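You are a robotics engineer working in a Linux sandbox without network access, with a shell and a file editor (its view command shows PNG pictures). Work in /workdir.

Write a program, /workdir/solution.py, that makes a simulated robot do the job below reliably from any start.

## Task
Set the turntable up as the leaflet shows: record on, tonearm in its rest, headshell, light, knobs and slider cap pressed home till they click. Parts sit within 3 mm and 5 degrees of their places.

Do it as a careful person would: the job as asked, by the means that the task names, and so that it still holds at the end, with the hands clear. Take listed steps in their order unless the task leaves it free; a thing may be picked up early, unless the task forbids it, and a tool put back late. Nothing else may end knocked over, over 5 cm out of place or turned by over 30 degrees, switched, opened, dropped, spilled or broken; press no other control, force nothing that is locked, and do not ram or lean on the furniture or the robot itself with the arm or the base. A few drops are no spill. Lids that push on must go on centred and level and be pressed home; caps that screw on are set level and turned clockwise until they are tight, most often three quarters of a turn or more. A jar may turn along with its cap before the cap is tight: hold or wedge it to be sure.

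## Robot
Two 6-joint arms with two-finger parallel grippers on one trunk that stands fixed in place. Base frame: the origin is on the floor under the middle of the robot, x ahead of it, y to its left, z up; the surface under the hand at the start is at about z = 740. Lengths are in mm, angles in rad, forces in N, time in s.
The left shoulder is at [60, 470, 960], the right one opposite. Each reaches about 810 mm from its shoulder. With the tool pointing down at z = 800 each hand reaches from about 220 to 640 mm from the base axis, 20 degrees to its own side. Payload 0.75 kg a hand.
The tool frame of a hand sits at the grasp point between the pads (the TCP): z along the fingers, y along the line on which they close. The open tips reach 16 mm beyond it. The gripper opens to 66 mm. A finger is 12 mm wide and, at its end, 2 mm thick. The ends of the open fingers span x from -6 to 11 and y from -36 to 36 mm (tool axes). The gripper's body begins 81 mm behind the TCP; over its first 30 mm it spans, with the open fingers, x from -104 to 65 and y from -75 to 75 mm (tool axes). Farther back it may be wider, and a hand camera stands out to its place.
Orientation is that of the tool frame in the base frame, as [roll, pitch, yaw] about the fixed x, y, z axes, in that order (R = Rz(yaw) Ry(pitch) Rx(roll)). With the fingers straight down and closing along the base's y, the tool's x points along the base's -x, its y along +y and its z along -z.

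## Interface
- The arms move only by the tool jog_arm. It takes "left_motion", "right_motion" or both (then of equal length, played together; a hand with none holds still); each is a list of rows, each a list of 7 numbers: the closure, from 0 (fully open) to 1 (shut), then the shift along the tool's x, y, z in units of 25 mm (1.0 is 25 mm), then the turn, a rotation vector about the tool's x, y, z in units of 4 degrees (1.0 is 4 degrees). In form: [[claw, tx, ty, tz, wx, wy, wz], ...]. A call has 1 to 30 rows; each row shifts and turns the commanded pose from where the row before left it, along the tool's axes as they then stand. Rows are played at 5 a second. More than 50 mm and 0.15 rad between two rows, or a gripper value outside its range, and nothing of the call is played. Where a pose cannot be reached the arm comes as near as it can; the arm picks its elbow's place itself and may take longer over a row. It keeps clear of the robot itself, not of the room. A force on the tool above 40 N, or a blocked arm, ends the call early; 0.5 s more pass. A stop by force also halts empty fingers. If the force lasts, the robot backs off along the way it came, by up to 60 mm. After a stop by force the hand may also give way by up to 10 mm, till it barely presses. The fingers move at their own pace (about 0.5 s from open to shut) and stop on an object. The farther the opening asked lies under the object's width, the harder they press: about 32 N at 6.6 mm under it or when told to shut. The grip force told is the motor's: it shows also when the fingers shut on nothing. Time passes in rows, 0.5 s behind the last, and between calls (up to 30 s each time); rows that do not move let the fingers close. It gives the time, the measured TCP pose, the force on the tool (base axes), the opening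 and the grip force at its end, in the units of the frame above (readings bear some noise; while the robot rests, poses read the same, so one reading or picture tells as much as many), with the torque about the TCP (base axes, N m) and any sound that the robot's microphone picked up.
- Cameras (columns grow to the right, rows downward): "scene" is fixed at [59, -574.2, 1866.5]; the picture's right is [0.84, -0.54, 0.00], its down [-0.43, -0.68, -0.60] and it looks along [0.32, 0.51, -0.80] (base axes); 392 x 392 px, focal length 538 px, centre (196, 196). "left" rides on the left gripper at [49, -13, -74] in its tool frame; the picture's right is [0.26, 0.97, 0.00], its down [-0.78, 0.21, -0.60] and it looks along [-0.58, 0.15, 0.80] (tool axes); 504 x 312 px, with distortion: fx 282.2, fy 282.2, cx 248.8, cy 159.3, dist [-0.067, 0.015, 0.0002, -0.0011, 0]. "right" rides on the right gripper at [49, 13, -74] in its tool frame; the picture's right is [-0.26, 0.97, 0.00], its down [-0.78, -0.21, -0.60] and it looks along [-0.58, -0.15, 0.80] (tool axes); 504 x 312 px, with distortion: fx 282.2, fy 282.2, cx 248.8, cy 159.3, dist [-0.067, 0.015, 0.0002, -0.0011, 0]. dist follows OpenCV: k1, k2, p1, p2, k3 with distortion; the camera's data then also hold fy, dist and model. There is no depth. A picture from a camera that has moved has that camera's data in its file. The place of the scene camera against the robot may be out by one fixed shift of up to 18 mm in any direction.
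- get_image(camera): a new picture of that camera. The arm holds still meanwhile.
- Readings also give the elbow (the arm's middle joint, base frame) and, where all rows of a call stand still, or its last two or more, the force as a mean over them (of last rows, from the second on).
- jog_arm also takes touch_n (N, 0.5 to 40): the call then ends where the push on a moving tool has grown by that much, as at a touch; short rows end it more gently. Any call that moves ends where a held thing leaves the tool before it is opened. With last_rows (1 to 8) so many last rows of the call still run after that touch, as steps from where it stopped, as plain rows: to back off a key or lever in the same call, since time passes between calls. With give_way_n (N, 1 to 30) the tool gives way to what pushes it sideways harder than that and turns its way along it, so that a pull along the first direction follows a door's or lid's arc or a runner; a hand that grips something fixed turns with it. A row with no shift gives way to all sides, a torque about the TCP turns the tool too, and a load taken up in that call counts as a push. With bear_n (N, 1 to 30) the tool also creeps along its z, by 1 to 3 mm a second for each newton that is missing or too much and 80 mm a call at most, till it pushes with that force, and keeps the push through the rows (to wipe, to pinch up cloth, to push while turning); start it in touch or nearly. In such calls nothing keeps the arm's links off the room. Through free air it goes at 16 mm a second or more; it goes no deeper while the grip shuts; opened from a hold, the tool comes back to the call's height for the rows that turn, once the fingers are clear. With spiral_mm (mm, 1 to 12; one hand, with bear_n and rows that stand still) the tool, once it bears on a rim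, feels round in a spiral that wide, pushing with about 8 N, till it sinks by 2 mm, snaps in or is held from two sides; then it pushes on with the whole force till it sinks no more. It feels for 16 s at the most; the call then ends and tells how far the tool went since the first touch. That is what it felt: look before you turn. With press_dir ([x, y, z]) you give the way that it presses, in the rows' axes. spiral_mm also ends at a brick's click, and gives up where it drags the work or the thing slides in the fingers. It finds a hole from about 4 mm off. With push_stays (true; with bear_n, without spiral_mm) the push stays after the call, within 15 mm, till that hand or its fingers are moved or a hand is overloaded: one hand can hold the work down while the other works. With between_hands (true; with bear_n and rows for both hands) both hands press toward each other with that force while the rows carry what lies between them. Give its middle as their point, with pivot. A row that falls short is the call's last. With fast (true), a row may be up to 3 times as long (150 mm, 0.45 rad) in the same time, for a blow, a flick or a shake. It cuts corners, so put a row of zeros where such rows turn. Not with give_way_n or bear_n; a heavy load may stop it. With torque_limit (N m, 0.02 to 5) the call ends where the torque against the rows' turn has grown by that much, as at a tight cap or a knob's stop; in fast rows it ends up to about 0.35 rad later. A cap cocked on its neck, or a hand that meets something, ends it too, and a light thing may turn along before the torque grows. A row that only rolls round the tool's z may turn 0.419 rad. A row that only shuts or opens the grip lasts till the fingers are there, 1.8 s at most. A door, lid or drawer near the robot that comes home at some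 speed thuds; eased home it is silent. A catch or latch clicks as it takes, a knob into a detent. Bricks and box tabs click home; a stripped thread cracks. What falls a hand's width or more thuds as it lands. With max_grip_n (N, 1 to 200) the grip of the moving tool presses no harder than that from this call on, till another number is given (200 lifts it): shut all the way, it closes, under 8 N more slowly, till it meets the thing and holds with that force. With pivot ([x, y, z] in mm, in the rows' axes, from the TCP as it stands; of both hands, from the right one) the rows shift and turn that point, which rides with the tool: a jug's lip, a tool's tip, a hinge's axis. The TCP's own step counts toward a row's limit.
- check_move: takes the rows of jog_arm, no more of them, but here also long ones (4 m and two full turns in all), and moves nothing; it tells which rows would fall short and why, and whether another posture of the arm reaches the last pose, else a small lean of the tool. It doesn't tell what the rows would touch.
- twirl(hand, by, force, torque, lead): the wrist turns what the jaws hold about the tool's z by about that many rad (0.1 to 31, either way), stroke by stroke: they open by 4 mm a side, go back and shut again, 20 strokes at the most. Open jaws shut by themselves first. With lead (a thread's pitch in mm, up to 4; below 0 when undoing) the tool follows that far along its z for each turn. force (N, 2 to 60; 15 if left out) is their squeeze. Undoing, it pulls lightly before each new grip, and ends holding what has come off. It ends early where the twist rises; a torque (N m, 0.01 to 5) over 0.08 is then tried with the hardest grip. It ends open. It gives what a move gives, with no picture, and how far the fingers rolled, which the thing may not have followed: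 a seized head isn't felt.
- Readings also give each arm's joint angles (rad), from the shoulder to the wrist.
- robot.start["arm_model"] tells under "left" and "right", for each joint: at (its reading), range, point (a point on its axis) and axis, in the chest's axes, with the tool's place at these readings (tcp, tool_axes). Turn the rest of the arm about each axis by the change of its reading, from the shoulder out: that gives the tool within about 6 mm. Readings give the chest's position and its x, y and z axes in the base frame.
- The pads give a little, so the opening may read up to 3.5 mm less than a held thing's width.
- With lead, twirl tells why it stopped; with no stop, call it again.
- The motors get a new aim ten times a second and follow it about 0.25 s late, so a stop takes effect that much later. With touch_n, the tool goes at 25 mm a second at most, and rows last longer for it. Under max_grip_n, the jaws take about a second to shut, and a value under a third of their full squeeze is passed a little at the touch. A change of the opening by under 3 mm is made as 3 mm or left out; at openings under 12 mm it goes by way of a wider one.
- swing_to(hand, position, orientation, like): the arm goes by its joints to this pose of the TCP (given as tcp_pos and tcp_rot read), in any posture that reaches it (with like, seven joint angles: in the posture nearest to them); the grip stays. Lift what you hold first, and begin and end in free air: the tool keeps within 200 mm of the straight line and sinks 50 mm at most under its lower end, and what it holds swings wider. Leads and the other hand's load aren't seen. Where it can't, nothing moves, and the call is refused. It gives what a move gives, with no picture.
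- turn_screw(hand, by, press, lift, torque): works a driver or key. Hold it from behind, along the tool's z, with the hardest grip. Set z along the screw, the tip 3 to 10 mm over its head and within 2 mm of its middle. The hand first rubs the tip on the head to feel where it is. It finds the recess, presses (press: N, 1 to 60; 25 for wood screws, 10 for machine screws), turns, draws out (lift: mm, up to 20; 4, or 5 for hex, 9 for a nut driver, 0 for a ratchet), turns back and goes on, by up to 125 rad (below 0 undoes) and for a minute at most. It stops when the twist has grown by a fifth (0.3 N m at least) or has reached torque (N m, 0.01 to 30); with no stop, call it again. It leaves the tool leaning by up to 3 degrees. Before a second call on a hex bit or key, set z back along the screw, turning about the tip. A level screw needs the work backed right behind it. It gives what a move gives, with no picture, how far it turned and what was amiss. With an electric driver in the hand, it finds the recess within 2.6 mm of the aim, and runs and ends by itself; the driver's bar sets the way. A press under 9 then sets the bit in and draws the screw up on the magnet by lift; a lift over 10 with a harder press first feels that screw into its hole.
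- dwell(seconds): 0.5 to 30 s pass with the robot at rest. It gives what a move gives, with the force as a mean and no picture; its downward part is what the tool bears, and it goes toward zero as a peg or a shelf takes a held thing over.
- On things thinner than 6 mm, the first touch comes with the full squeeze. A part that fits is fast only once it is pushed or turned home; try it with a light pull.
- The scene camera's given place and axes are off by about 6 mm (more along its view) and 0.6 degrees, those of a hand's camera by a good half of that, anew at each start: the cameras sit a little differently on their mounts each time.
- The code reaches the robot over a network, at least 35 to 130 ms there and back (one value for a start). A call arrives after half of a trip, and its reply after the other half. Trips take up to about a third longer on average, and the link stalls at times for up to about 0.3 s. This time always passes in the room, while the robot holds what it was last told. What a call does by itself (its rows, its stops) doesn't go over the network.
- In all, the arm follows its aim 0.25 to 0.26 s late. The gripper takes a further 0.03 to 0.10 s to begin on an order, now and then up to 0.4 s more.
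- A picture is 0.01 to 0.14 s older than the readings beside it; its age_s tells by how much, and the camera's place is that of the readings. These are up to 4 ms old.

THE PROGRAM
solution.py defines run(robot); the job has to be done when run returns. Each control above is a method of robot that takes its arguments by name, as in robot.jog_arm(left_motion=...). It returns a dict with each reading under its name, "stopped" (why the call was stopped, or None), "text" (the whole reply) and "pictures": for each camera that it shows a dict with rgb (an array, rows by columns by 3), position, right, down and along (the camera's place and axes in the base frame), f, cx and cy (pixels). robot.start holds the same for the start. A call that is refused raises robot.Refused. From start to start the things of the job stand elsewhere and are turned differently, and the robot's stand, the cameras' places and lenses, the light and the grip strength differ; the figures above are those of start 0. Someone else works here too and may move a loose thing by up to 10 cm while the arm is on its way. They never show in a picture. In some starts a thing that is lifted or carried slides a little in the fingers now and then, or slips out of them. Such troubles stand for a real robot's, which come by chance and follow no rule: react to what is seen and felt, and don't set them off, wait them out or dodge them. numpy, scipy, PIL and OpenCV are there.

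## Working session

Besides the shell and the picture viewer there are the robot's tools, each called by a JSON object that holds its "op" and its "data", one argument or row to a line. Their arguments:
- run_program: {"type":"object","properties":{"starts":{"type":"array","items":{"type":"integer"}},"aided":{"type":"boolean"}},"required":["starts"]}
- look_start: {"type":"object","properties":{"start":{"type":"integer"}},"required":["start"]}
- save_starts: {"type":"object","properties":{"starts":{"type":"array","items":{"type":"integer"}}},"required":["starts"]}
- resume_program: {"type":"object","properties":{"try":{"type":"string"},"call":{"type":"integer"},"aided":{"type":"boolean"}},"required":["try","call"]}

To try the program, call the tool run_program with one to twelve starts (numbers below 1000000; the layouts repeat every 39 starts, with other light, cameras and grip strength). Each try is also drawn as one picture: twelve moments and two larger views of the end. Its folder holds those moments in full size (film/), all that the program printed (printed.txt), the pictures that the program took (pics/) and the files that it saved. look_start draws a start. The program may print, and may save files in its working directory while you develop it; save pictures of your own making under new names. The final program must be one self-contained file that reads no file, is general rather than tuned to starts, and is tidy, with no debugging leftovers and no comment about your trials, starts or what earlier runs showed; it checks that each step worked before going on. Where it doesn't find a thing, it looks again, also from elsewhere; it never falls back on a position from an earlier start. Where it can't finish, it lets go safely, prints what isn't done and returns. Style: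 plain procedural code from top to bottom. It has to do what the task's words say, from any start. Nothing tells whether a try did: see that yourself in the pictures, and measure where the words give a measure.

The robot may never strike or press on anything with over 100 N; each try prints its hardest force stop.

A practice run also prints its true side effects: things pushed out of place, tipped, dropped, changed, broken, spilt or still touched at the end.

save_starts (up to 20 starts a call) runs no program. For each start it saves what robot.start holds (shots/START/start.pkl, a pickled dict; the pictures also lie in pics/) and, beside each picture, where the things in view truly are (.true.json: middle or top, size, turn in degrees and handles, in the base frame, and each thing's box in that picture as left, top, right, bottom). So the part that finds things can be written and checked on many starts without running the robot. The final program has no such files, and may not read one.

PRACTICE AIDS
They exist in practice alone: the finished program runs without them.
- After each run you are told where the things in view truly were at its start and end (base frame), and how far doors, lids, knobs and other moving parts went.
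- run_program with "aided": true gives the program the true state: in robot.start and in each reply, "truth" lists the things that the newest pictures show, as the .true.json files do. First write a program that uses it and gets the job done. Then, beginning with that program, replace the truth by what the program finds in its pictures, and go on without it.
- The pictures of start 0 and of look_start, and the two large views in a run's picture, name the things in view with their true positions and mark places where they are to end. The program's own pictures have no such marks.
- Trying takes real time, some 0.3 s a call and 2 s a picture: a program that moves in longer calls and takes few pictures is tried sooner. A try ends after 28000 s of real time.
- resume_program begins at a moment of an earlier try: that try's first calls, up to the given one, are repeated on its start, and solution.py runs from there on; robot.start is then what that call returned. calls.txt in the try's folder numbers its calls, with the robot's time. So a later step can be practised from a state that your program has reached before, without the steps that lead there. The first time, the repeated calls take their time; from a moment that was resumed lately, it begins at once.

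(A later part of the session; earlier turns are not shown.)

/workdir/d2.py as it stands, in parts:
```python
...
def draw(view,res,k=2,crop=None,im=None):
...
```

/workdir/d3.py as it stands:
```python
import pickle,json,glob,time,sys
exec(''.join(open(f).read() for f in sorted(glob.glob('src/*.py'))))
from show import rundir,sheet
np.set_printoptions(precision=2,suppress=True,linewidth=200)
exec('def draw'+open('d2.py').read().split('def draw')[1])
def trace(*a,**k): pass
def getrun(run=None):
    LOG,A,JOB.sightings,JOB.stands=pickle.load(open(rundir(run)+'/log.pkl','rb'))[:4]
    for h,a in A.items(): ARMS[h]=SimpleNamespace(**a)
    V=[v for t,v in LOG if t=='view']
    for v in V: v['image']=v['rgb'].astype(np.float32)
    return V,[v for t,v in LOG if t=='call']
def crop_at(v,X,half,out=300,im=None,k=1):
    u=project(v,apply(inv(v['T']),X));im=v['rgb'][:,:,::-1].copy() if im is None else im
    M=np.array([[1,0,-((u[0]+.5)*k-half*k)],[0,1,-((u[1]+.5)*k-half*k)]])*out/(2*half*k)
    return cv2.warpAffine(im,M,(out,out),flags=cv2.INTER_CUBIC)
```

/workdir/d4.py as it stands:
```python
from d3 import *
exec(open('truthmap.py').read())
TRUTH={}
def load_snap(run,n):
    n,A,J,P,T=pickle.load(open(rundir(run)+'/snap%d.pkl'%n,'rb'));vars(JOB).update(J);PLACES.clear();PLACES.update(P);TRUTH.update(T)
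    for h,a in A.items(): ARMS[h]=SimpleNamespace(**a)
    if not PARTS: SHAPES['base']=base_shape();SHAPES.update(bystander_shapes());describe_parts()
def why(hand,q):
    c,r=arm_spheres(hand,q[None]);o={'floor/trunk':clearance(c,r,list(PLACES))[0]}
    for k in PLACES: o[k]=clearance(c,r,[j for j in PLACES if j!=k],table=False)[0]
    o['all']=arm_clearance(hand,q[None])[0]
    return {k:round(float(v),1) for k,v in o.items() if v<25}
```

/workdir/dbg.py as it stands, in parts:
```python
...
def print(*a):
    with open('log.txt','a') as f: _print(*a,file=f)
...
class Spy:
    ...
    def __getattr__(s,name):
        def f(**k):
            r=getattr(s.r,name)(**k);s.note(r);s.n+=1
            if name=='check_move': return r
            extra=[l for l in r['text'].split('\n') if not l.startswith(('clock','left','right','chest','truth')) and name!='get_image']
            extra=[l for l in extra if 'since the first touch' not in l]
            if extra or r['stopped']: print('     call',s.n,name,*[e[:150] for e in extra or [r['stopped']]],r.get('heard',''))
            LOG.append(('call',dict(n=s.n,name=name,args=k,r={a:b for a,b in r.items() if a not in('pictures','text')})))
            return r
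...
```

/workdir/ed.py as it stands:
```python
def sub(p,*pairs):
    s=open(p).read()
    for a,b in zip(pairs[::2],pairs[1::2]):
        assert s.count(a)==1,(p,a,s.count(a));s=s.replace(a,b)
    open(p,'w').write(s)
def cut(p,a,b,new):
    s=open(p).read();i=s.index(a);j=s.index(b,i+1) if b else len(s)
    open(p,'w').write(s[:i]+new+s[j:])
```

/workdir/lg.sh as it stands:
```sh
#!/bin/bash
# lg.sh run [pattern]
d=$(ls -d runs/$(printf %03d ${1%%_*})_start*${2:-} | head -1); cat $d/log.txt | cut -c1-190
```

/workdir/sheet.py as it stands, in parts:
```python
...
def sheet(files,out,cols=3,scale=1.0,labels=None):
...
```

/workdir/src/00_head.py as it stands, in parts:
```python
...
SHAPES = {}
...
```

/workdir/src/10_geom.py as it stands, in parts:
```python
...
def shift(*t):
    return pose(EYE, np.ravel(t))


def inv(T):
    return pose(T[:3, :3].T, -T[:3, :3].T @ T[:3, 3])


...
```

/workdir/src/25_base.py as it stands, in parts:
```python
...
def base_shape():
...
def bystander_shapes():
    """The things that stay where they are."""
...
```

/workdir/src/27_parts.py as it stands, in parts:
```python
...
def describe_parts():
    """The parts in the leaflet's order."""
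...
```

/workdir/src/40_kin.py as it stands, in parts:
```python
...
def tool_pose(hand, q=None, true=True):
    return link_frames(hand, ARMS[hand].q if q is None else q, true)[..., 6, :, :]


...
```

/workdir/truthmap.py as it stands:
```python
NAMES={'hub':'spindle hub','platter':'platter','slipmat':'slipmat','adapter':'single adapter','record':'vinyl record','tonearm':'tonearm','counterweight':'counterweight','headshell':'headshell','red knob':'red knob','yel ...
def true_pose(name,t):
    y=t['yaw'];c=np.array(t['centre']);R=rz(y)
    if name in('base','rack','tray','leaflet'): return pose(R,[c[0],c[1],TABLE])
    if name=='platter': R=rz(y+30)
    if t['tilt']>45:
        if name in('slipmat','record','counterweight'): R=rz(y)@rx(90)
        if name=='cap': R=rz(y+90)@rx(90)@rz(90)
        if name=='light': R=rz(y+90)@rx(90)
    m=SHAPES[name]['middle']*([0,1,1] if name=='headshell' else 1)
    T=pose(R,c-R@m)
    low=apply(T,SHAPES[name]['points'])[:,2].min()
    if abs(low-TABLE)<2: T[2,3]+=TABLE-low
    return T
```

{"op": "run_program", "data": {
  "starts": [40,42,44,47,48,51,52,54],
  "aided": true
}}

```text
start 40: the program ran to its end; ended at 302 s after 197 calls; force stops 9, the hardest at 52 N; side effects: none; picture: runs/038_start40/film.png
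truly, at the start (base frame, mm): turntable base middle [444.0, -72.0, 780.0], turned -85.0 degrees; spindle hub middle [224.0, -39.0, 761.0], turned 52.0 degrees; platter middle [306.0, 262.0, 747.0], turned -179.0 degrees; slipmat middle [444.0, 210.0, 832.0], turned -88.0 degrees; vinyl record middle [503.0, 212.0, 835.0], turned -88.0 degrees; tonearm middle [435.0, -280.0, 753.0], turned -90.0 degrees; counterweight middle [406.0, -387.0, 770.0], turned -123.0 degrees; headshell middle [312.0, -313.0, 749.0], turned -104.0 degrees; target light middle [489.0, -323.0, 747.0], turned 178.0 degrees; red knob middle [295.0, -398.0, 749.0], turned -48.0 degrees; yellow knob middle [318.0, 150.0, 749.0], turned 119.0 degrees; blue knob middle [237.0, -113.0, 749.0], turned -54.0 degrees; slider cap middle [270.0, -190.0, 747.0], turned -60.0 degrees; record rack middle [474.0, 211.0, 760.0], turned -88.0 degrees; parts block middle [427.0, -400.0, 750.0], turned -123.0 degrees
truly, at the end (base frame, mm): turntable base middle [444.0, -72.0, 780.0], turned -85.0 degrees; spindle hub middle [450.0, -8.0, 808.0], turned -65.0 degrees; platter middle [306.0, 262.0, 747.0], turned -179.0 degrees; slipmat middle [444.0, 210.0, 832.0], turned -88.0 degrees; single adapter middle [247.0, 127.0, 748.0], turned -120.0 degrees; vinyl record middle [503.0, 212.0, 835.0], turned -88.0 degrees; tonearm middle [435.0, -280.0, 753.0], turned -90.0 degrees; counterweight middle [406.0, -387.0, 770.0], turned -123.0 degrees; headshell middle [312.0, -313.0, 749.0], turned -104.0 degrees; target light middle [489.0, -323.0, 747.0], turned 178.0 degrees; red knob middle [295.0, -398.0, 749.0], turned -48.0 degrees; yellow knob middle [318.0, 150.0, 749.0], turned 119.0 degrees; blue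 knob middle [237.0, -113.0, 749.0], turned -54.0 degrees; slider cap middle [270.0, -190.0, 747.0], turned -60.0 degrees

start 42: the program ran to its end; ended at 1006 s after 675 calls; force stops 2, the hardest at 42 N; side effects: none; picture: runs/038_start42/film.png
truly, at the start (base frame, mm): turntable base middle [518.0, -42.0, 780.0], turned -93.0 degrees; spindle hub middle [352.0, 161.0, 761.0], turned -167.0 degrees; platter middle [399.0, 328.0, 747.0], turned -67.0 degrees; slipmat middle [551.0, 265.0, 832.0], turned -82.0 degrees; single adapter middle [364.0, 75.0, 748.0], turned -78.0 degrees; vinyl record middle [608.0, 273.0, 835.0], turned -82.0 degrees; tonearm middle [529.0, -257.0, 753.0], turned -89.0 degrees; counterweight middle [571.0, -341.0, 770.0], turned -78.0 degrees; headshell middle [397.0, -278.0, 749.0], turned -107.0 degrees; target light middle [339.0, -299.0, 747.0], turned -102.0 degrees; red knob middle [397.0, -410.0, 749.0], turned -30.0 degrees; yellow knob middle [371.0, -200.0, 749.0], turned 79.0 degrees; blue knob middle [315.0, -58.0, 749.0], turned -144.0 degrees; slider cap middle [295.0, -217.0, 747.0], turned 86.0 degrees; record rack middle [580.0, 269.0, 760.0], turned -82.0 degrees; parts block middle [595.0, -335.0, 750.0], turned -78.0 degrees
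truly, at the end (base frame, mm): turntable base middle [518.0, -42.0, 780.0], turned -93.0 degrees; spindle hub middle [533.0, 21.0, 808.0], turned 113.0 degrees; platter middle [533.0, 21.0, 799.0], turned -146.0 degrees; slipmat middle [533.0, 21.0, 808.0], turned 21.0 degrees; single adapter middle [533.0, 21.0, 817.0], turned -119.0 degrees; vinyl record middle [532.0, 22.0, 810.0], turned 19.0 degrees; tonearm middle [540.0, -101.0, 810.0], turned -93.0 degrees; counterweight middle [592.0, -104.0, 816.0], turned -93.0 degrees; headshell middle [447.0, -97.0, 812.0], turned -93.0 degrees; target light middle [434.0, -42.0, 812.0], turned -171.0 degrees; red knob middle [583.0, -172.0, 797.0], turned -173.0 degrees; yellow knob middle [533.0, -169.0, 797.0], turned -73.0 degrees; blue knob middle [483.0, -167.0, 797.0], turned -18.0 degrees; slider cap middle [432.0, -164.0, 796.0], turned -93.0 degrees

start 44: the program ran to its end; ended at 598 s after 348 calls; force stops 0; side effects: none; picture: runs/038_start44/film.png
truly, at the start (base frame, mm): turntable base middle [554.0, 22.0, 780.0], turned 97.0 degrees; spindle hub middle [452.0, 243.0, 761.0], turned 178.0 degrees; platter middle [418.0, 376.0, 747.0], turned 86.0 degrees; slipmat middle [603.0, 307.0, 832.0], turned -72.0 degrees; single adapter middle [336.0, 149.0, 748.0], turned 170.0 degrees; vinyl record middle [658.0, 325.0, 835.0], turned -72.0 degrees; tonearm middle [564.0, -215.0, 753.0], turned -89.0 degrees; counterweight middle [573.0, -285.0, 770.0], turned -99.0 degrees; headshell middle [419.0, -184.0, 749.0], turned -112.0 degrees; target light middle [478.0, -321.0, 747.0], turned 118.0 degrees; red knob middle [353.0, 76.0, 749.0], turned -16.0 degrees;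 yellow knob middle [423.0, -297.0, 749.0], turned -48.0 degrees; blue knob middle [344.0, -126.0, 749.0], turned 75.0 degrees; slider cap middle [317.0, -6.0, 747.0], turned -111.0 degrees; parts block middle [598.0, -288.0, 750.0], turned -99.0 degrees
truly, at the end (base frame, mm): turntable base middle [553.0, 23.0, 780.0], turned 96.0 degrees; spindle hub middle [548.0, -42.0, 808.0], turned -163.0 degrees; platter middle [548.0, -42.0, 799.0], turned -137.0 degrees; slipmat middle [548.0, -42.0, 808.0], turned 31.0 degrees; single adapter middle [548.0, -42.0, 817.0], turned 135.0 degrees; vinyl record middle [548.0, -42.0, 810.0], turned 16.0 degrees; tonearm middle [564.0, -215.0, 753.0], turned -89.0 degrees; counterweight middle [573.0, -285.0, 770.0], turned -99.0 degrees; headshell middle [419.0, -184.0, 749.0], turned -112.0 degrees; target light middle [478.0, -321.0, 747.0], turned 118.0 degrees; red knob middle [353.0, 76.0, 749.0], turned -16.0 degrees; yellow knob middle [423.0, -297.0, 749.0], turned -48.0 degrees; blue knob middle [344.0, -126.0, 749.0], turned 75.0 degrees; slider cap middle [317.0, -6.0, 747.0], turned -111.0 degrees

start 47: the program ran to its end; ended at 1169 s after 761 calls; force stops 0; side effects: none; picture: runs/038_start47/film.png
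truly, at the start (base frame, mm): turntable base middle [497.0, 24.0, 780.0], turned -97.0 degrees; spindle hub middle [305.0, 169.0, 761.0], turned -101.0 degrees; platter middle [338.0, 327.0, 747.0], turned 23.0 degrees; slipmat middle [518.0, 320.0, 832.0], turned -80.0 degrees; single adapter middle [327.0, 87.0, 748.0], turned -140.0 degrees; vinyl record middle [575.0, 330.0, 835.0], turned -80.0 degrees; tonearm middle [538.0, -206.0, 753.0], turned -84.0 degrees; counterweight middle [475.0, -308.0, 770.0], turned -78.0 degrees; headshell middle [313.0, -218.0, 749.0], turned -57.0 degrees; target light middle [672.0, -269.0, 747.0], turned -161.0 degrees; red knob middle [329.0, -112.0, 749.0], turned -86.0 degrees; yellow knob middle [323.0, -30.0, 749.0], turned 113.0 degrees; blue knob middle [311.0, -324.0, 749.0], turned -48.0 degrees; slider cap middle [422.0, -221.0, 747.0], turned -129.0 degrees; parts block middle [499.0, -302.0, 750.0], turned -78.0 degrees; record rack middle [547.0, 325.0, 760.0], turned -80.0 degrees
truly, at the end (base frame, mm): turntable base middle [496.0, 24.0, 780.0], turned -97.0 degrees; spindle hub middle [515.0, 86.0, 808.0], turned 119.0 degrees; platter middle [515.0, 86.0, 799.0], turned -110.0 degrees; slipmat middle [515.0, 86.0, 808.0], turned 33.0 degrees; single adapter middle [515.0, 86.0, 817.0], turned -138.0 degrees; vinyl record middle [515.0, 87.0, 810.0], turned 38.0 degrees; tonearm middle [514.0, -37.0, 810.0], turned -96.0 degrees; counterweight middle [566.0, -43.0, 816.0], turned 84.0 degrees; headshell middle [422.0, -27.0, 812.0], turned -96.0 degrees; target light middle [413.0, 29.0, 813.0], turned -162.0 degrees; red knob middle [553.0, -110.0, 797.0], turned -22.0 degrees; yellow knob middle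 [504.0, -104.0, 797.0], turned 97.0 degrees; blue knob middle [454.0, -98.0, 797.0], turned -174.0 degrees; slider cap middle [402.0, -93.0, 796.0], turned -97.0 degrees; parts block middle [499.0, -302.0, 750.0], turned -78.0 degrees; record rack middle [547.0, 325.0, 760.0], turned -79.0 degrees

start 48: the program ran to its end; ended at 272 s after 193 calls; force stops 9, the hardest at 51 N; side effects: none; picture: runs/038_start48/film.png
truly, at the start (base frame, mm): turntable base middle [439.0, 19.0, 780.0], turned -85.0 degrees; spindle hub middle [240.0, 156.0, 761.0], turned -10.0 degrees; platter middle [288.0, 309.0, 747.0], turned -58.0 degrees; slipmat middle [465.0, 333.0, 832.0], turned -106.0 degrees; single adapter middle [266.0, 88.0, 748.0], turned -76.0 degrees; vinyl record middle [521.0, 317.0, 835.0], turned -106.0 degrees; tonearm middle [491.0, -197.0, 753.0], turned -79.0 degrees; counterweight middle [453.0, -292.0, 770.0], turned -80.0 degrees; headshell middle [248.0, -74.0, 749.0], turned -78.0 degrees; target light middle [243.0, 28.0, 747.0], turned 165.0 degrees; red knob middle [367.0, -390.0, 749.0], turned -136.0 degrees; yellow knob middle [315.0, -187.0, 749.0], turned 47.0 degrees; blue knob middle [253.0, -251.0, 749.0], turned 92.0 degrees; slider cap middle [253.0, -21.0, 747.0], turned 111.0 degrees; parts block middle [477.0, -287.0, 750.0], turned -80.0 degrees
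truly, at the end (base frame, mm): turntable base middle [439.0, 19.0, 780.0], turned -85.0 degrees; spindle hub middle [446.0, 84.0, 808.0], turned -146.0 degrees; platter middle [288.0, 309.0, 747.0], turned -58.0 degrees; slipmat middle [465.0, 333.0, 832.0], turned -106.0 degrees; single adapter middle [266.0, 88.0, 748.0], turned -76.0 degrees; vinyl record middle [521.0, 317.0, 835.0], turned -106.0 degrees; tonearm middle [491.0, -197.0, 753.0], turned -79.0 degrees; counterweight middle [453.0, -292.0, 770.0], turned -80.0 degrees; headshell middle [248.0, -74.0, 749.0], turned -78.0 degrees; target light middle [243.0, 28.0, 747.0], turned 165.0 degrees; red knob middle [367.0, -390.0, 749.0], turned -136.0 degrees; yellow knob middle [315.0, -187.0, 749.0], turned 47.0 degrees; blue knob middle [253.0, -251.0, 749.0], turned 92.0 degrees; slider cap middle [253.0, -21.0, 747.0], turned 111.0 degrees

start 51: the program ran to its end; ended at 314 s after 212 calls; force stops 9, the hardest at 51 N; side effects: none; picture: runs/038_start51/film.png
truly, at the start (base frame, mm): turntable base middle [405.0, -74.0, 780.0], turned -90.0 degrees; spindle hub middle [228.0, 132.0, 761.0], turned 85.0 degrees; platter middle [288.0, 291.0, 747.0], turned -60.0 degrees; slipmat middle [462.0, 227.0, 832.0], turned -97.0 degrees; single adapter middle [210.0, 13.0, 748.0], turned -129.0 degrees; vinyl record middle [519.0, 220.0, 835.0], turned -97.0 degrees; tonearm middle [418.0, -311.0, 753.0], turned -58.0 degrees; counterweight middle [372.0, -412.0, 770.0], turned -95.0 degrees; headshell middle [206.0, -204.0, 749.0], turned -96.0 degrees; target light middle [546.0, -267.0, 747.0], turned -81.0 degrees; red knob middle [253.0, -288.0, 749.0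], turned -5.0 degrees; yellow knob middle [255.0, -59.0, 749.0], turned -175.0 degrees; blue knob middle [290.0, -425.0, 749.0], turned 66.0 degrees; slider cap middle [265.0, -122.0, 747.0], turned 168.0 degrees; parts block middle [397.0, -414.0, 750.0], turned -95.0 degrees; record rack middle [491.0, 223.0, 760.0], turned -97.0 degrees
truly, at the end (base frame, mm): turntable base middle [405.0, -74.0, 780.0], turned -90.0 degrees; spindle hub middle [417.0, -9.0, 808.0], turned -75.0 degrees; platter middle [286.0, 291.0, 747.0], turned -59.0 degrees; slipmat middle [462.0, 227.0, 832.0], turned -97.0 degrees; single adapter middle [210.0, 13.0, 748.0], turned -129.0 degrees; vinyl record middle [519.0, 220.0, 835.0], turned -97.0 degrees; tonearm middle [418.0, -311.0, 753.0], turned -58.0 degrees; counterweight middle [372.0, -412.0, 770.0], turned -95.0 degrees; headshell middle [206.0, -204.0, 749.0], turned -96.0 degrees; target light middle [546.0, -267.0, 747.0], turned -81.0 degrees; red knob middle [253.0, -288.0, 749.0], turned -5.0 degrees; yellow knob middle [255.0, -59.0, 749.0], turned -175.0 degrees; blue knob middle [290.0, -425.0, 749.0], turned 66.0 degrees; slider cap middle [265.0, -122.0, 747.0], turned 168.0 degrees; parts block middle [397.0, -414.0, 750.0], turned -95.0 degrees

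start 52: the program ran to its end; ended at 876 s after 586 calls; force stops 0; side effects: none; picture: runs/038_start52/film.png
truly, at the start (base frame, mm): turntable base middle [415.0, -30.0, 780.0], turned -90.0 degrees; spindle hub middle [235.0, 141.0, 761.0], turned -72.0 degrees; platter middle [283.0, 288.0, 747.0], turned 90.0 degrees; slipmat middle [466.0, 241.0, 832.0], turned -83.0 degrees; single adapter middle [232.0, 56.0, 748.0], turned 20.0 degrees; vinyl record middle [524.0, 249.0, 835.0], turned -83.0 degrees; tonearm middle [529.0, -249.0, 753.0], turned -73.0 degrees; counterweight middle [496.0, -334.0, 770.0], turned -88.0 degrees; headshell middle [241.0, -140.0, 749.0], turned -97.0 degrees; target light middle [336.0, -255.0, 747.0], turned 80.0 degrees; red knob middle [322.0, -366.0, 749.0], turned 21.0 degrees; yellow knob middle [560.0, -95.0, 749.0], turned -36.0 degrees; blue knob middle [241.0, -80.0, 749.0], turned -101.0 degrees; slider cap middle [330.0, -421.0, 747.0], turned 175.0 degrees; record rack middle [496.0, 245.0, 760.0], turned -83.0 degrees; parts block middle [521.0, -332.0, 750.0], turned -88.0 degrees
truly, at the end (base frame, mm): turntable base middle [415.0, -30.0, 780.0], turned -90.0 degrees; slipmat middle [427.0, 34.0, 808.0], turned -140.0 degrees; single adapter middle [427.0, 34.0, 817.0], turned 90.0 degrees; vinyl record middle [427.0, 35.0, 810.0], turned -131.0 degrees

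start 54: the program ran to its end; ended at 932 s after 610 calls; force stops 0; side effects: none; picture: runs/038_start54/film.png
truly, at the start (base frame, mm): turntable base middle [542.0, -29.0, 780.0], turned -93.0 degrees; spindle hub middle [349.0, 207.0, 761.0], turned 36.0 degrees; platter middle [403.0, 363.0, 747.0], turned 6.0 degrees; slipmat middle [538.0, 256.0, 832.0], turned -83.0 degrees; single adapter middle [368.0, 10.0, 748.0], turned 110.0 degrees; vinyl record middle [596.0, 262.0, 835.0], turned -83.0 degrees; tonearm middle [598.0, -254.0, 753.0], turned -83.0 degrees; counterweight middle [465.0, -335.0, 770.0], turned -90.0 degrees; headshell middle [448.0, -256.0, 749.0], turned -72.0 degrees; target light middle [311.0, -204.0, 747.0], turned 165.0 degrees; red knob middle [358.0, -355.0, 749.0], turned 107.0 degrees; yellow knob middle [335.0, -284.0, 749.0], turned -80.0 degrees; blue knob middle [310.0, -87.0, 749.0], turned -17.0 degrees; slider cap middle [473.0, -434.0, 747.0], turned 138.0 degrees; record rack middle [567.0, 259.0, 760.0], turned -83.0 degrees; parts block middle [490.0, -334.0, 750.0], turned -90.0 degrees
truly, at the end (base frame, mm): turntable base middle [542.0, -29.0, 780.0], turned -92.0 degrees; platter middle [557.0, 34.0, 799.0], turned -132.0 degrees; single adapter middle [557.0, 35.0, 817.0], turned 156.0 degrees; vinyl record middle [556.0, 35.0, 810.0], turned 34.0 degrees; tonearm middle [565.0, -88.0, 810.0], turned -93.0 degrees; counterweight middle [618.0, -90.0, 816.0], turned 87.0 degrees; headshell middle [472.0, -83.0, 811.0], turned -93.0 degrees; target light middle [311.0, -204.0, 747.0], turned 165.0 degrees
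```

```bash
cd /workdir; cat > sm.sh <<'E'
#!/bin/bash
for d in runs/$(printf %03d $1)_start${2:-*}; do echo "== $d"; grep -E "${3:-SETBACK|MOVED|Stopped|done|set up|REFUSED|RSS}" $d/log.txt | sed 's/SETBACK why Setback//' | cut -c1-${W:-130} | awk '{k=$0; sub(/^ *[0-9]+ +[0-9]+ /,"",k); gsub(/[0-9]+/,"",k); if(k==p){n++}else{if(n)print "   (x" n+1 ")"; n=0; print}; p=k} END{if(n)print "   (x" n+1 ")"}'; tail -3 $d/printed.txt; done
E
./sm.sh 38
```

```text
== runs/038_start40
 116  188 ('the hand was stopped: stopped in row 2 (left hand): the force on the tool passed its limit at 52 N (the readings are f
   (x9)
Stopped: the platter couldn't be fitted (the hand was stopped: stopped in row 2 (left hand): the force on the tool passed its limi
Not done: platter, slipmat, adapter, record, tonearm, counterweight, headshell, red knob, yellow knob, blue knob, cap, light
RSS 170 CPU 43
== runs/038_start42
     MOVED 93 spindle hub [-2. -2.  0.] turn 10 tilt 0
     MOVED 119 platter [ 7. -1.  0.] turn 1 tilt 0
 122  174 ('the hand was stopped: stopped in row 2 (left hand): the force on the tool passed its limit at 42 N (the readings are f
     MOVED 123 platter [-2.  2.  0.] turn -1 tilt 0
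     MOVED 128 platter [15. -2.  0.] turn 3 tilt 0
   (x2)
 130  186 ('the hand was stopped: stopped in row 5 (left hand): the force on the tool passed its limit at 40 N (the readings are f
 136  194 ('the platter has been moved')
     MOVED 145 platter [2. 4. 0.] turn 2 tilt 0
REFUSED [0.42 0.53 1.5  0.28 0.26 0.19] [ 0.58  0.58  1.74  0.18 -0.3  -0.62] [-0.11 -0.56  1.76  0.01  1.45  2.59] [[625.0, 203.0
 268  417 ('a swing was refused: it found no way there; nothing moved')
     MOVED 337 counterweight [2. 0. 3.] turn 0 tilt 90
     MOVED 337 parts block [ 2. -6.  0.] turn 4 tilt 0
     MOVED 426 tonearm [-1.  0. -3.] turn -1 tilt 90
REFUSED [0.53 0.28 2.24 0.7  0.19 1.21] [ 0.74  0.26  2.08  0.89 -0.18  0.62] [-0.11 -0.57  1.77 -0.    1.46 -0.44] [[406.0, -236.
 604  910 ('a swing was refused: it found no way there; nothing moved')
REFUSED [0.53 0.03 2.36 0.72 0.19 1.19] [ 0.74  0.25  2.17  0.92 -0.2   0.59] [-0.11 -0.57  1.77 -0.    1.46 -0.44] [[382.0, -252.
 607  912 ('a swing was refused: it found no way there; nothing moved')
The turntable is set up.
RSS 225 CPU 85
== runs/038_start44
     MOVED 85 spindle hub [50. 11.  0.] turn 2 tilt 0
     MOVED 86 spindle hub [29.  7.  0.] turn 0 tilt 0
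  88  128 SETBACK why Missing('hub')
     MOVED 194 vinyl record [ 0. -7.  0.] turn 0 tilt 91
REFUSED [0.47 0.45 1.36 0.41 0.33 0.2 ] [ 0.72  0.65  1.6   0.38 -0.4  -1.03] [-0.1  -0.57  1.76 -0.01  1.45  2.38] [[625.0, 157.0
 200  336 ('a swing was refused: it found no way there; nothing moved')
 229  402 ("the part doesn't go in")
 332  588 ('there is no way to bring the tonearm to its place')
   (x9)
Stopped: the tonearm couldn't be fitted (there is no way to bring the tonearm to its place)
Not done: tonearm, counterweight, headshell, red knob, yellow knob, blue knob, cap, light
RSS 188 CPU 61
== runs/038_start47
REFUSED [0.57 0.13 1.69 0.3  0.23 0.29] [ 0.72  0.34  1.91  0.41 -0.38 -0.61] [-0.1  -0.57  1.76 -0.01  1.45  2.2 ] [[529.0, 152.0
 166  238 ('a swing was refused: it found no way there; nothing moved')
REFUSED [0.39 0.17 1.82 0.11 0.24 0.33] [ 0.5   0.34  2.01  0.04 -0.38 -0.51] [-0.11 -0.56  1.76  0.    1.45  2.6 ] [[560.0, 258.0
 244  352 ('a swing was refused: it found no way there; nothing moved')
     MOVED 389 tonearm [ 0.  1. -3.] turn 0 tilt 90
REFUSED [ 0.56  0.48  1.95 -0.01  0.35  2.33] [ 0.52  0.49  2.02 -0.57 -0.21  1.51] [-0.1  -0.56  1.75  0.    1.46 -0.91] [[453.0,
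 504  728 ('a swing was refused: it found no way there; nothing moved')
REFUSED [ 0.55  0.48  1.98 -0.19  0.13  1.99] [ 0.52  0.44  2.04 -0.54 -0.19  1.54] [-0.1  -0.56  1.75  0.    1.46 -0.91] [[481.0,
 508  731 ('a swing was refused: it found no way there; nothing moved')
 550  818 ("the part doesn't go in")
   (x4)
The turntable is set up.
RSS 238 CPU 94
== runs/038_start48
 124  175 ('the hand was stopped: stopped in row 5 (left hand): the force on the tool passed its limit at 51 N (the readings are f
   (x9)
Stopped: the platter couldn't be fitted (the hand was stopped: stopped in row 6 (left hand): the force on the tool passed its limi
Not done: platter, slipmat, adapter, record, tonearm, counterweight, headshell, red knob, yellow knob, blue knob, cap, light
RSS 176 CPU 44
== runs/038_start51
 122  183 ('the hand was stopped: stopped in row 3 (left hand): the force on the tool passed its limit at 47 N (the readings are f
   (x9)
Stopped: the platter couldn't be fitted (the hand was stopped: stopped in row 4 (left hand): the force on the tool passed its limi
Not done: platter, slipmat, adapter, record, tonearm, counterweight, headshell, red knob, yellow knob, blue knob, cap, light
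RSS 173 CPU 47
== runs/038_start52
REFUSED [0.55 0.27 1.72 0.02 0.25 0.36] [ 0.65  0.39  1.99 -0.03 -0.37 -0.52] [-0.11 -0.56  1.76 -0.    1.45  2.14] [[544.0, 170.0
 229  334 ('a swing was refused: it found no way there; nothing moved')
     MOVED 354 tonearm [-1.  0. -3.] turn 0 tilt 90
 528  796 SETBACK why Missing('light')
The turntable is set up.
RSS 225 CPU 103
== runs/038_start54
     MOVED 167 vinyl record [-2.  7.  0.] turn -1 tilt 91
     MOVED 242 vinyl record [-4. -1.  1.] turn 1 tilt 88
     MOVED 242 record rack [-8. -1.  0.] turn 1 tilt 0
     MOVED 243 record rack [-3.  2.  0.] turn 0 tilt 0
REFUSED [0.46 0.43 1.43 0.15 0.3  0.28] [ 0.6   0.52  1.76  0.04 -0.38 -0.72] [-0.11 -0.56  1.76  0.    1.45  2.6 ] [[624.0, 182.0
 249  385 ('a swing was refused: it found no way there; nothing moved')
     MOVED 402 tonearm [ 0.  0. -3.] turn -2 tilt 90
 548  859 ("the part doesn't go in")
 588  915 ('no clear way for the arm')
   (x9)
Stopped: the light couldn't be fitted (no clear way for the arm)
Not done: light
RSS 215 CPU 77
```

```bash
cd /workdir && ./lg.sh 38 40 | sed -n '/SNAP.*platter/,$p' | head -14; ./lg.sh 38 42 | sed -n '/SNAP.*platter/,/SNAP.*slipmat/p' | cut -c1-120| head -40; grep -A3 REFUSED runs/038_start47/log.txt | cut -c1-600 | head -12
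```

```text
SNAP 106 platter
 106  174 PLAN platter 2.4 L15/15(cam above)
 113  183 platter v30 support 0.82 count 576 surprise 1.2
     call 116 jog_arm stops so far: 1, the hardest at 52 N stopped in row 2 (left hand): the force on the tool passed its limit at 52 N (the readings are from after the stop); the commanded 
 116  188 SETBACK why Setback('the hand was stopped: stopped in row 2 (left hand): the force on the tool passed its limit at 52 N (the readings are from after the stop); the commanded pose i
     call 117 jog_arm stops so far: 1, the hardest at 52 N 
     call 118 jog_arm stops so far: 1, the hardest at 52 N 
 118  193 PLAN platter 1.9 L15/15(cam above)
     call 119 jog_arm stops so far: 1, the hardest at 52 N 
     call 120 swing_to stops so far: 1, the hardest at 52 N 
     call 121 jog_arm stops so far: 1, the hardest at 52 N 
 122  196 platter v31 support 0.83 count 575 surprise 0.8
     call 123 jog_arm stops so far: 1, the hardest at 52 N 
     call 124 jog_arm stops so far: 1, the hardest at 52 N 
SNAP 113 platter
 113  162 PLAN platter 3.9 L22/22(cam below)
 118  168 platter v33 support 0.80 count 593 surprise 2.6
     MOVED 119 platter [ 7. -1.  0.] turn 1 tilt 0
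     call 122 jog_arm stops so far: 1, the hardest at 42 N stopped in row 2 (left hand): the force on the tool passed it
 122  174 SETBACK why Setback('the hand was stopped: stopped in row 2 (left hand): the force on the tool passed its limi
     call 123 jog_arm stops so far: 1, the hardest at 42 N 
     MOVED 123 platter [-2.  2.  0.] turn -1 tilt 0
     call 124 jog_arm stops so far: 1, the hardest at 42 N 
 124  179 PLAN platter 2.2 L30/30(cam below)
     call 125 jog_arm stops so far: 1, the hardest at 42 N 
     call 126 swing_to stops so far: 1, the hardest at 42 N 
     call 127 jog_arm stops so far: 1, the hardest at 42 N 
 128  182 platter v34 support 0.80 count 561 surprise 2.7
     MOVED 128 platter [15. -2.  0.] turn 3 tilt 0
     call 129 jog_arm stops so far: 1, the hardest at 42 N 
     MOVED 129 platter [10. -2.  0.] turn 0 tilt 0
     call 130 jog_arm stops so far: 2, the hardest at 42 N stopped in row 5 (left hand): the force on the tool passed it
 130  186 SETBACK why Setback('the hand was stopped: stopped in row 5 (left hand): the force on the tool passed its limi
     call 131 jog_arm stops so far: 2, the hardest at 42 N 
     call 132 jog_arm stops so far: 2, the hardest at 42 N 
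 132  190 PLAN platter 2.3 L30/30(cam below)
     call 133 jog_arm stops so far: 2, the hardest at 42 N 
     call 134 swing_to stops so far: 2, the hardest at 42 N 
     call 135 jog_arm stops so far: 2, the hardest at 42 N 
 136  194 platter v35 support 0.37 count 537 surprise 3.2
 136  194 platter v35 support 0.79 count 516 surprise 3.4
 136  194 SETBACK why Setback('the platter has been moved')
 136  194 PLAN platter 2.2 L30/30(cam below)
     call 137 jog_arm stops so far: 2, the hardest at 42 N 
     call 138 swing_to stops so far: 2, the hardest at 42 N 
     call 139 jog_arm stops so far: 2, the hardest at 42 N 
 140  198 platter v36 support 0.78 count 582 surprise 0.4
     call 141 jog_arm stops so far: 2, the hardest at 42 N 
     call 142 jog_arm stops so far: 2, the hardest at 42 N 
     call 143 jog_arm stops so far: 2, the hardest at 42 N 
     call 144 jog_arm stops so far: 2, the hardest at 42 N 
     call 145 jog_arm stops so far: 2, the hardest at 42 N 
     MOVED 145 platter [2. 4. 0.] turn 2 tilt 0
     call 146 jog_arm stops so far: 2, the hardest at 42 N 
REFUSED [0.57 0.13 1.69 0.3  0.23 0.29] [ 0.72  0.34  1.91  0.41 -0.38 -0.61] [-0.1  -0.57  1.76 -0.01  1.45  2.2 ] [[529.0, 152.0, 1092.0], [530.0, 143.0, 1077.0], [529.0, 136.0, 1062.0], [528.0, 129.0, 1047.0], [526.0, 124.0, 1032.0], [524.0, 119.0, 1017.0], [521.0, 115.0, 1002.0], [517.0, 113.0, 988.0], [513.0, 111.0, 974.0]]
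every row is in reach
 166  238 SETBACK why Setback('a swing was refused: it found no way there; nothing moved')
 167  238 slipmat v41 support 0.87 count 83 surprise 1.2
--
REFUSED [0.39 0.17 1.82 0.11 0.24 0.33] [ 0.5   0.34  2.01  0.04 -0.38 -0.51] [-0.11 -0.56  1.76  0.    1.45  2.6 ] [[560.0, 258.0, 1009.0], [561.0, 251.0, 998.0], [562.0, 245.0, 988.0], [561.0, 238.0, 977.0], [560.0, 232.0, 967.0], [558.0, 225.0, 958.0], [555.0, 219.0, 948.0], [551.0, 213.0, 939.0], [546.0, 207.0, 931.0]]
every row is in reach
 244  352 SETBACK why Setback('a swing was refused: it found no way there; nothing moved')
 245  352 record v53 support 0.76 count 92 surprise 2.2
--
REFUSED [ 0.56  0.48  1.95 -0.01  0.35  2.33] [ 0.52  0.49  2.02 -0.57 -0.21  1.51] [-0.1  -0.56  1.75  0.    1.46 -0.91] [[453.0, -230.0, 791.0], [464.0, -229.0, 793.0], [473.0, -228.0, 796.0], [481.0, -225.0, 800.0], [488.0, -221.0, 804.0], [493.0, -216.0, 808.0], [496.0, -210.0, 812.0], [498.0, -203.0, 816.0], [498.0, -195.0, 820.0]]
every row is in reach
```

```bash
cd /workdir && python - <<'E'
from ed import *
sub('dbg.py',"if 'since the first touch' not in l]","if 'since the first touch' not in l and 'stops so far' not in l]")
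E
cat > tmp_a.py <<'E'
from d4 import *
V,C=getrun('38_40')
SHAPES['base']=base_shape();SHAPES.update(bystander_shapes());describe_parts()
for c in C[112:117]:
    r=c['r'];print(c['n'],c['name'],r.get('left_tcp_pos'),r.get('left_ft_force'),r.get('left_gripper_width'),len(c['args'].get('left_motion',[])))
v=V[30];f=v['fits'][-1][1]
P=v['T']@f['T'];T=tool_pose('left',v['q'])
print(inv(P)@T@shift(0,0,42),P)
im=draw(v,f,2)
V2,C=getrun('38_48');v=[v for v in V2 if v['fits'] and v['fits'][-1][0]=='platter'][0]
sheet([im,draw(v,v['fits'][-1][1],2)],'v/a.png',1,1)
E
python tmp_a.py
```

```text
113 get_image None None None 0
114 jog_arm [304.8, 248.0, 771.8] [0.7, -1.7, 2.2] 66.1 6
115 jog_arm [304.7, 248.4, 769.8] [-3.8, 0.9, 35.8] 66.1 7
116 jog_arm [304.7, 248.3, 770.2] [0.2, -1.2, 6.0] 66.1 3
117 jog_arm [304.7, 248.2, 770.3] [0.6, -0.6, 8.3] 66.1 7
[[ 0.97  0.    0.26 -3.45]
 [ 0.   -1.    0.   -0.68]
 [ 0.26  0.   -0.97 16.03]
 [ 0.    0.    0.    1.  ]] [[ -0.32  -0.95   0.   300.31]
 [  0.95  -0.32  -0.   261.46]
 [  0.     0.     1.   740.74]
 [  0.     0.     0.     1.  ]]
```

View /workdir/v/a.png

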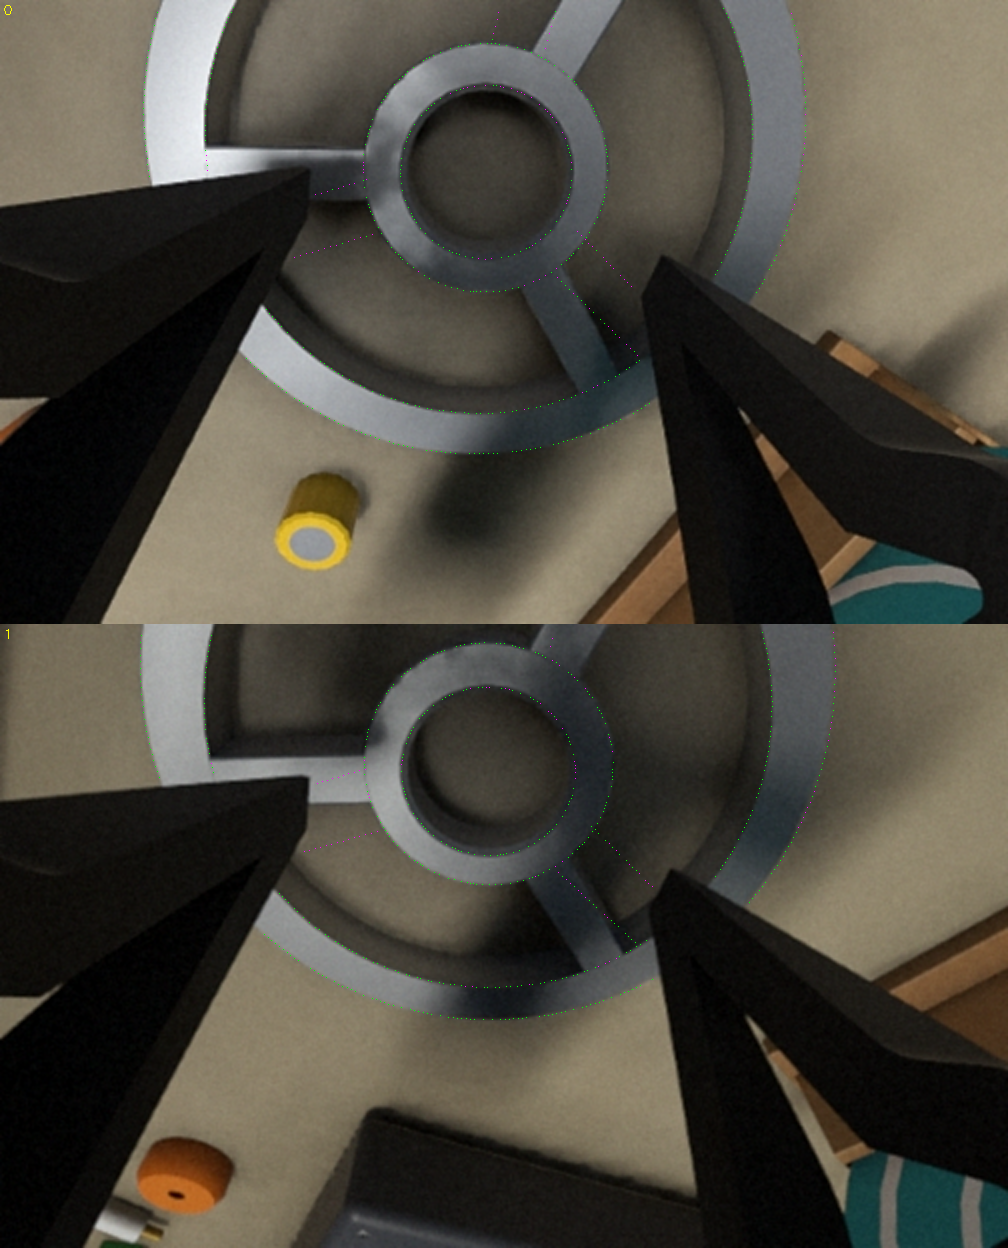

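```bash
cd /workdir && cat > lg.sh <<'E'
#!/bin/bash
# lg.sh run start [from part] [to part]
d=$(ls -d runs/$(printf %03d $1)_start${2:-*} | head -1); grep -v "stops so far: [0-9]*, the hardest at [0-9]* N *$" $d/log.txt | sed -n "/${3:+SNAP.* $3}${3:-.}/,/${4:+SNAP.* $4}${4:-ZZZ}/p" | cut -c1-${W:-150}
E
sed -i 's/\${3:+SNAP.\* \$3}\${3:-.}/SNAP.* ${3:-hub}/; s/\${4:+SNAP.\* \$4}\${4:-ZZZ}/SNAP.* ${4:-ZZZ}/' lg.sh; ./lg.sh 38 47 headshell yellow | grep -vE "hold change|host change" | head -90
```

```text
SNAP 336 headshell
 336  482 PLAN headshell 1.3 R8/7(cam below)
 341  489 headshell v69 support 0.96 count 151 surprise 1.7
 344  494 settled miss [0.7 -1.0 -0.2 -0.2 -0.0 -0.3]
 345  495 shut width 17.0 wanted 18 miss [1.0 -0.2 -0.2 -0.0 -0.2 -0.5]
 347  497 headshell v70 support 0.88 count 137 surprise 0.9
 347  497 PLAN headshell 0.8 R7/7(cam below)
 351  502 base v71 support 0.90 count 185 surprise 0.8
 353  504 headshell v72 support 0.84 count 144 surprise 1.2
 353  504 base v72 support 0.92 count 195 surprise 1.0
 353  504 tonearm v72 support 0.95 count 141 surprise 2.0
 362  516 close miss [0.1 0.2 0.4 0.1 0.0 -0.2]
 363  518 stuck goal 5.5 left 9.1 miss [-0.1 -1.2 -0.2 -0.3 -0.2 -0.2]
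 364  524 in left 5.8 miss [5.8 0.2 -0.5 -0.1 0.4 -0.0]
 369  531 base v73 support 0.89 count 60 surprise 1.0
 373  537 close miss [0.3 0.6 -1.1 -0.0 -0.2 0.2]
 381  549 press n 17.5 left 1.7 miss [0.7 0.5 -1.7 -0.1 0.1 0.3] force [-1.4 -0.7 18.6]
 381  549 holding ok True
     call 385 jog_arm heard: snap snap
 385  556 press n 12.5 left -0.6 miss [-0.6 1.3 -2.4 -0.4 0.6 0.2] force [-16.8 -5.6 2.9]
     MOVED 389 tonearm [ 0.  1. -3.] turn 0 tilt 90
 392  567 base v74 support 0.94 count 309 surprise 1.1
 392  567 headshell v74 support 0.85 count 122 surprise 3.3
 392  567 result off [0.2 -0.8 0.9] tilt 0.8
     TRUE headshell [ 0.77 -0.2  -3.33] tilt 92 yaw 0
SNAP 392 red knob
 392  567 PLAN red knob 1.6 R15/15(cam above)
 398  577 red knob v75 support 0.93 count 120 surprise 1.7
 400  581 settled miss [0.9 -0.6 0.0 -0.0 0.1 -0.0]
 401  582 shut width 19.8 wanted 21 miss [-0.1 -1.0 0.1 -0.3 0.0 0.2]
 403  584 red knob v76 support 0.72 count 124 surprise 2.1
 403  584 PLAN red knob 1.1 R14/14(cam above)
 407  591 base v77 support 0.93 count 201 surprise 0.6
 409  593 red knob v78 support 0.94 count 127 surprise 0.9
 409  593 base v78 support 0.89 count 148 surprise 0.8
 416  603 close miss [-0.2 -0.4 -0.3 0.1 0.2 -0.2]
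 418  606 in left 3.2 miss [-0.2 -0.1 -3.2 -0.1 -0.1 -0.1]
     call 422 jog_arm heard: snap snap
 422  612 press n 12.5 left 2.2 miss [-0.3 0.5 -2.2 0.0 0.2 -0.0] force [4.7 2.1 15.0]
 426  619 base v79 support 0.88 count 238 surprise 0.9
 426  619 red knob v79 support 0.90 count 125 surprise 0.9
 426  619 result off [0.1 -0.3 1.8] tilt 1.8
     TRUE red knob [-0.94  0.78 -0.4 ] tilt 0 yaw 75
SNAP 426 yellow knob
```

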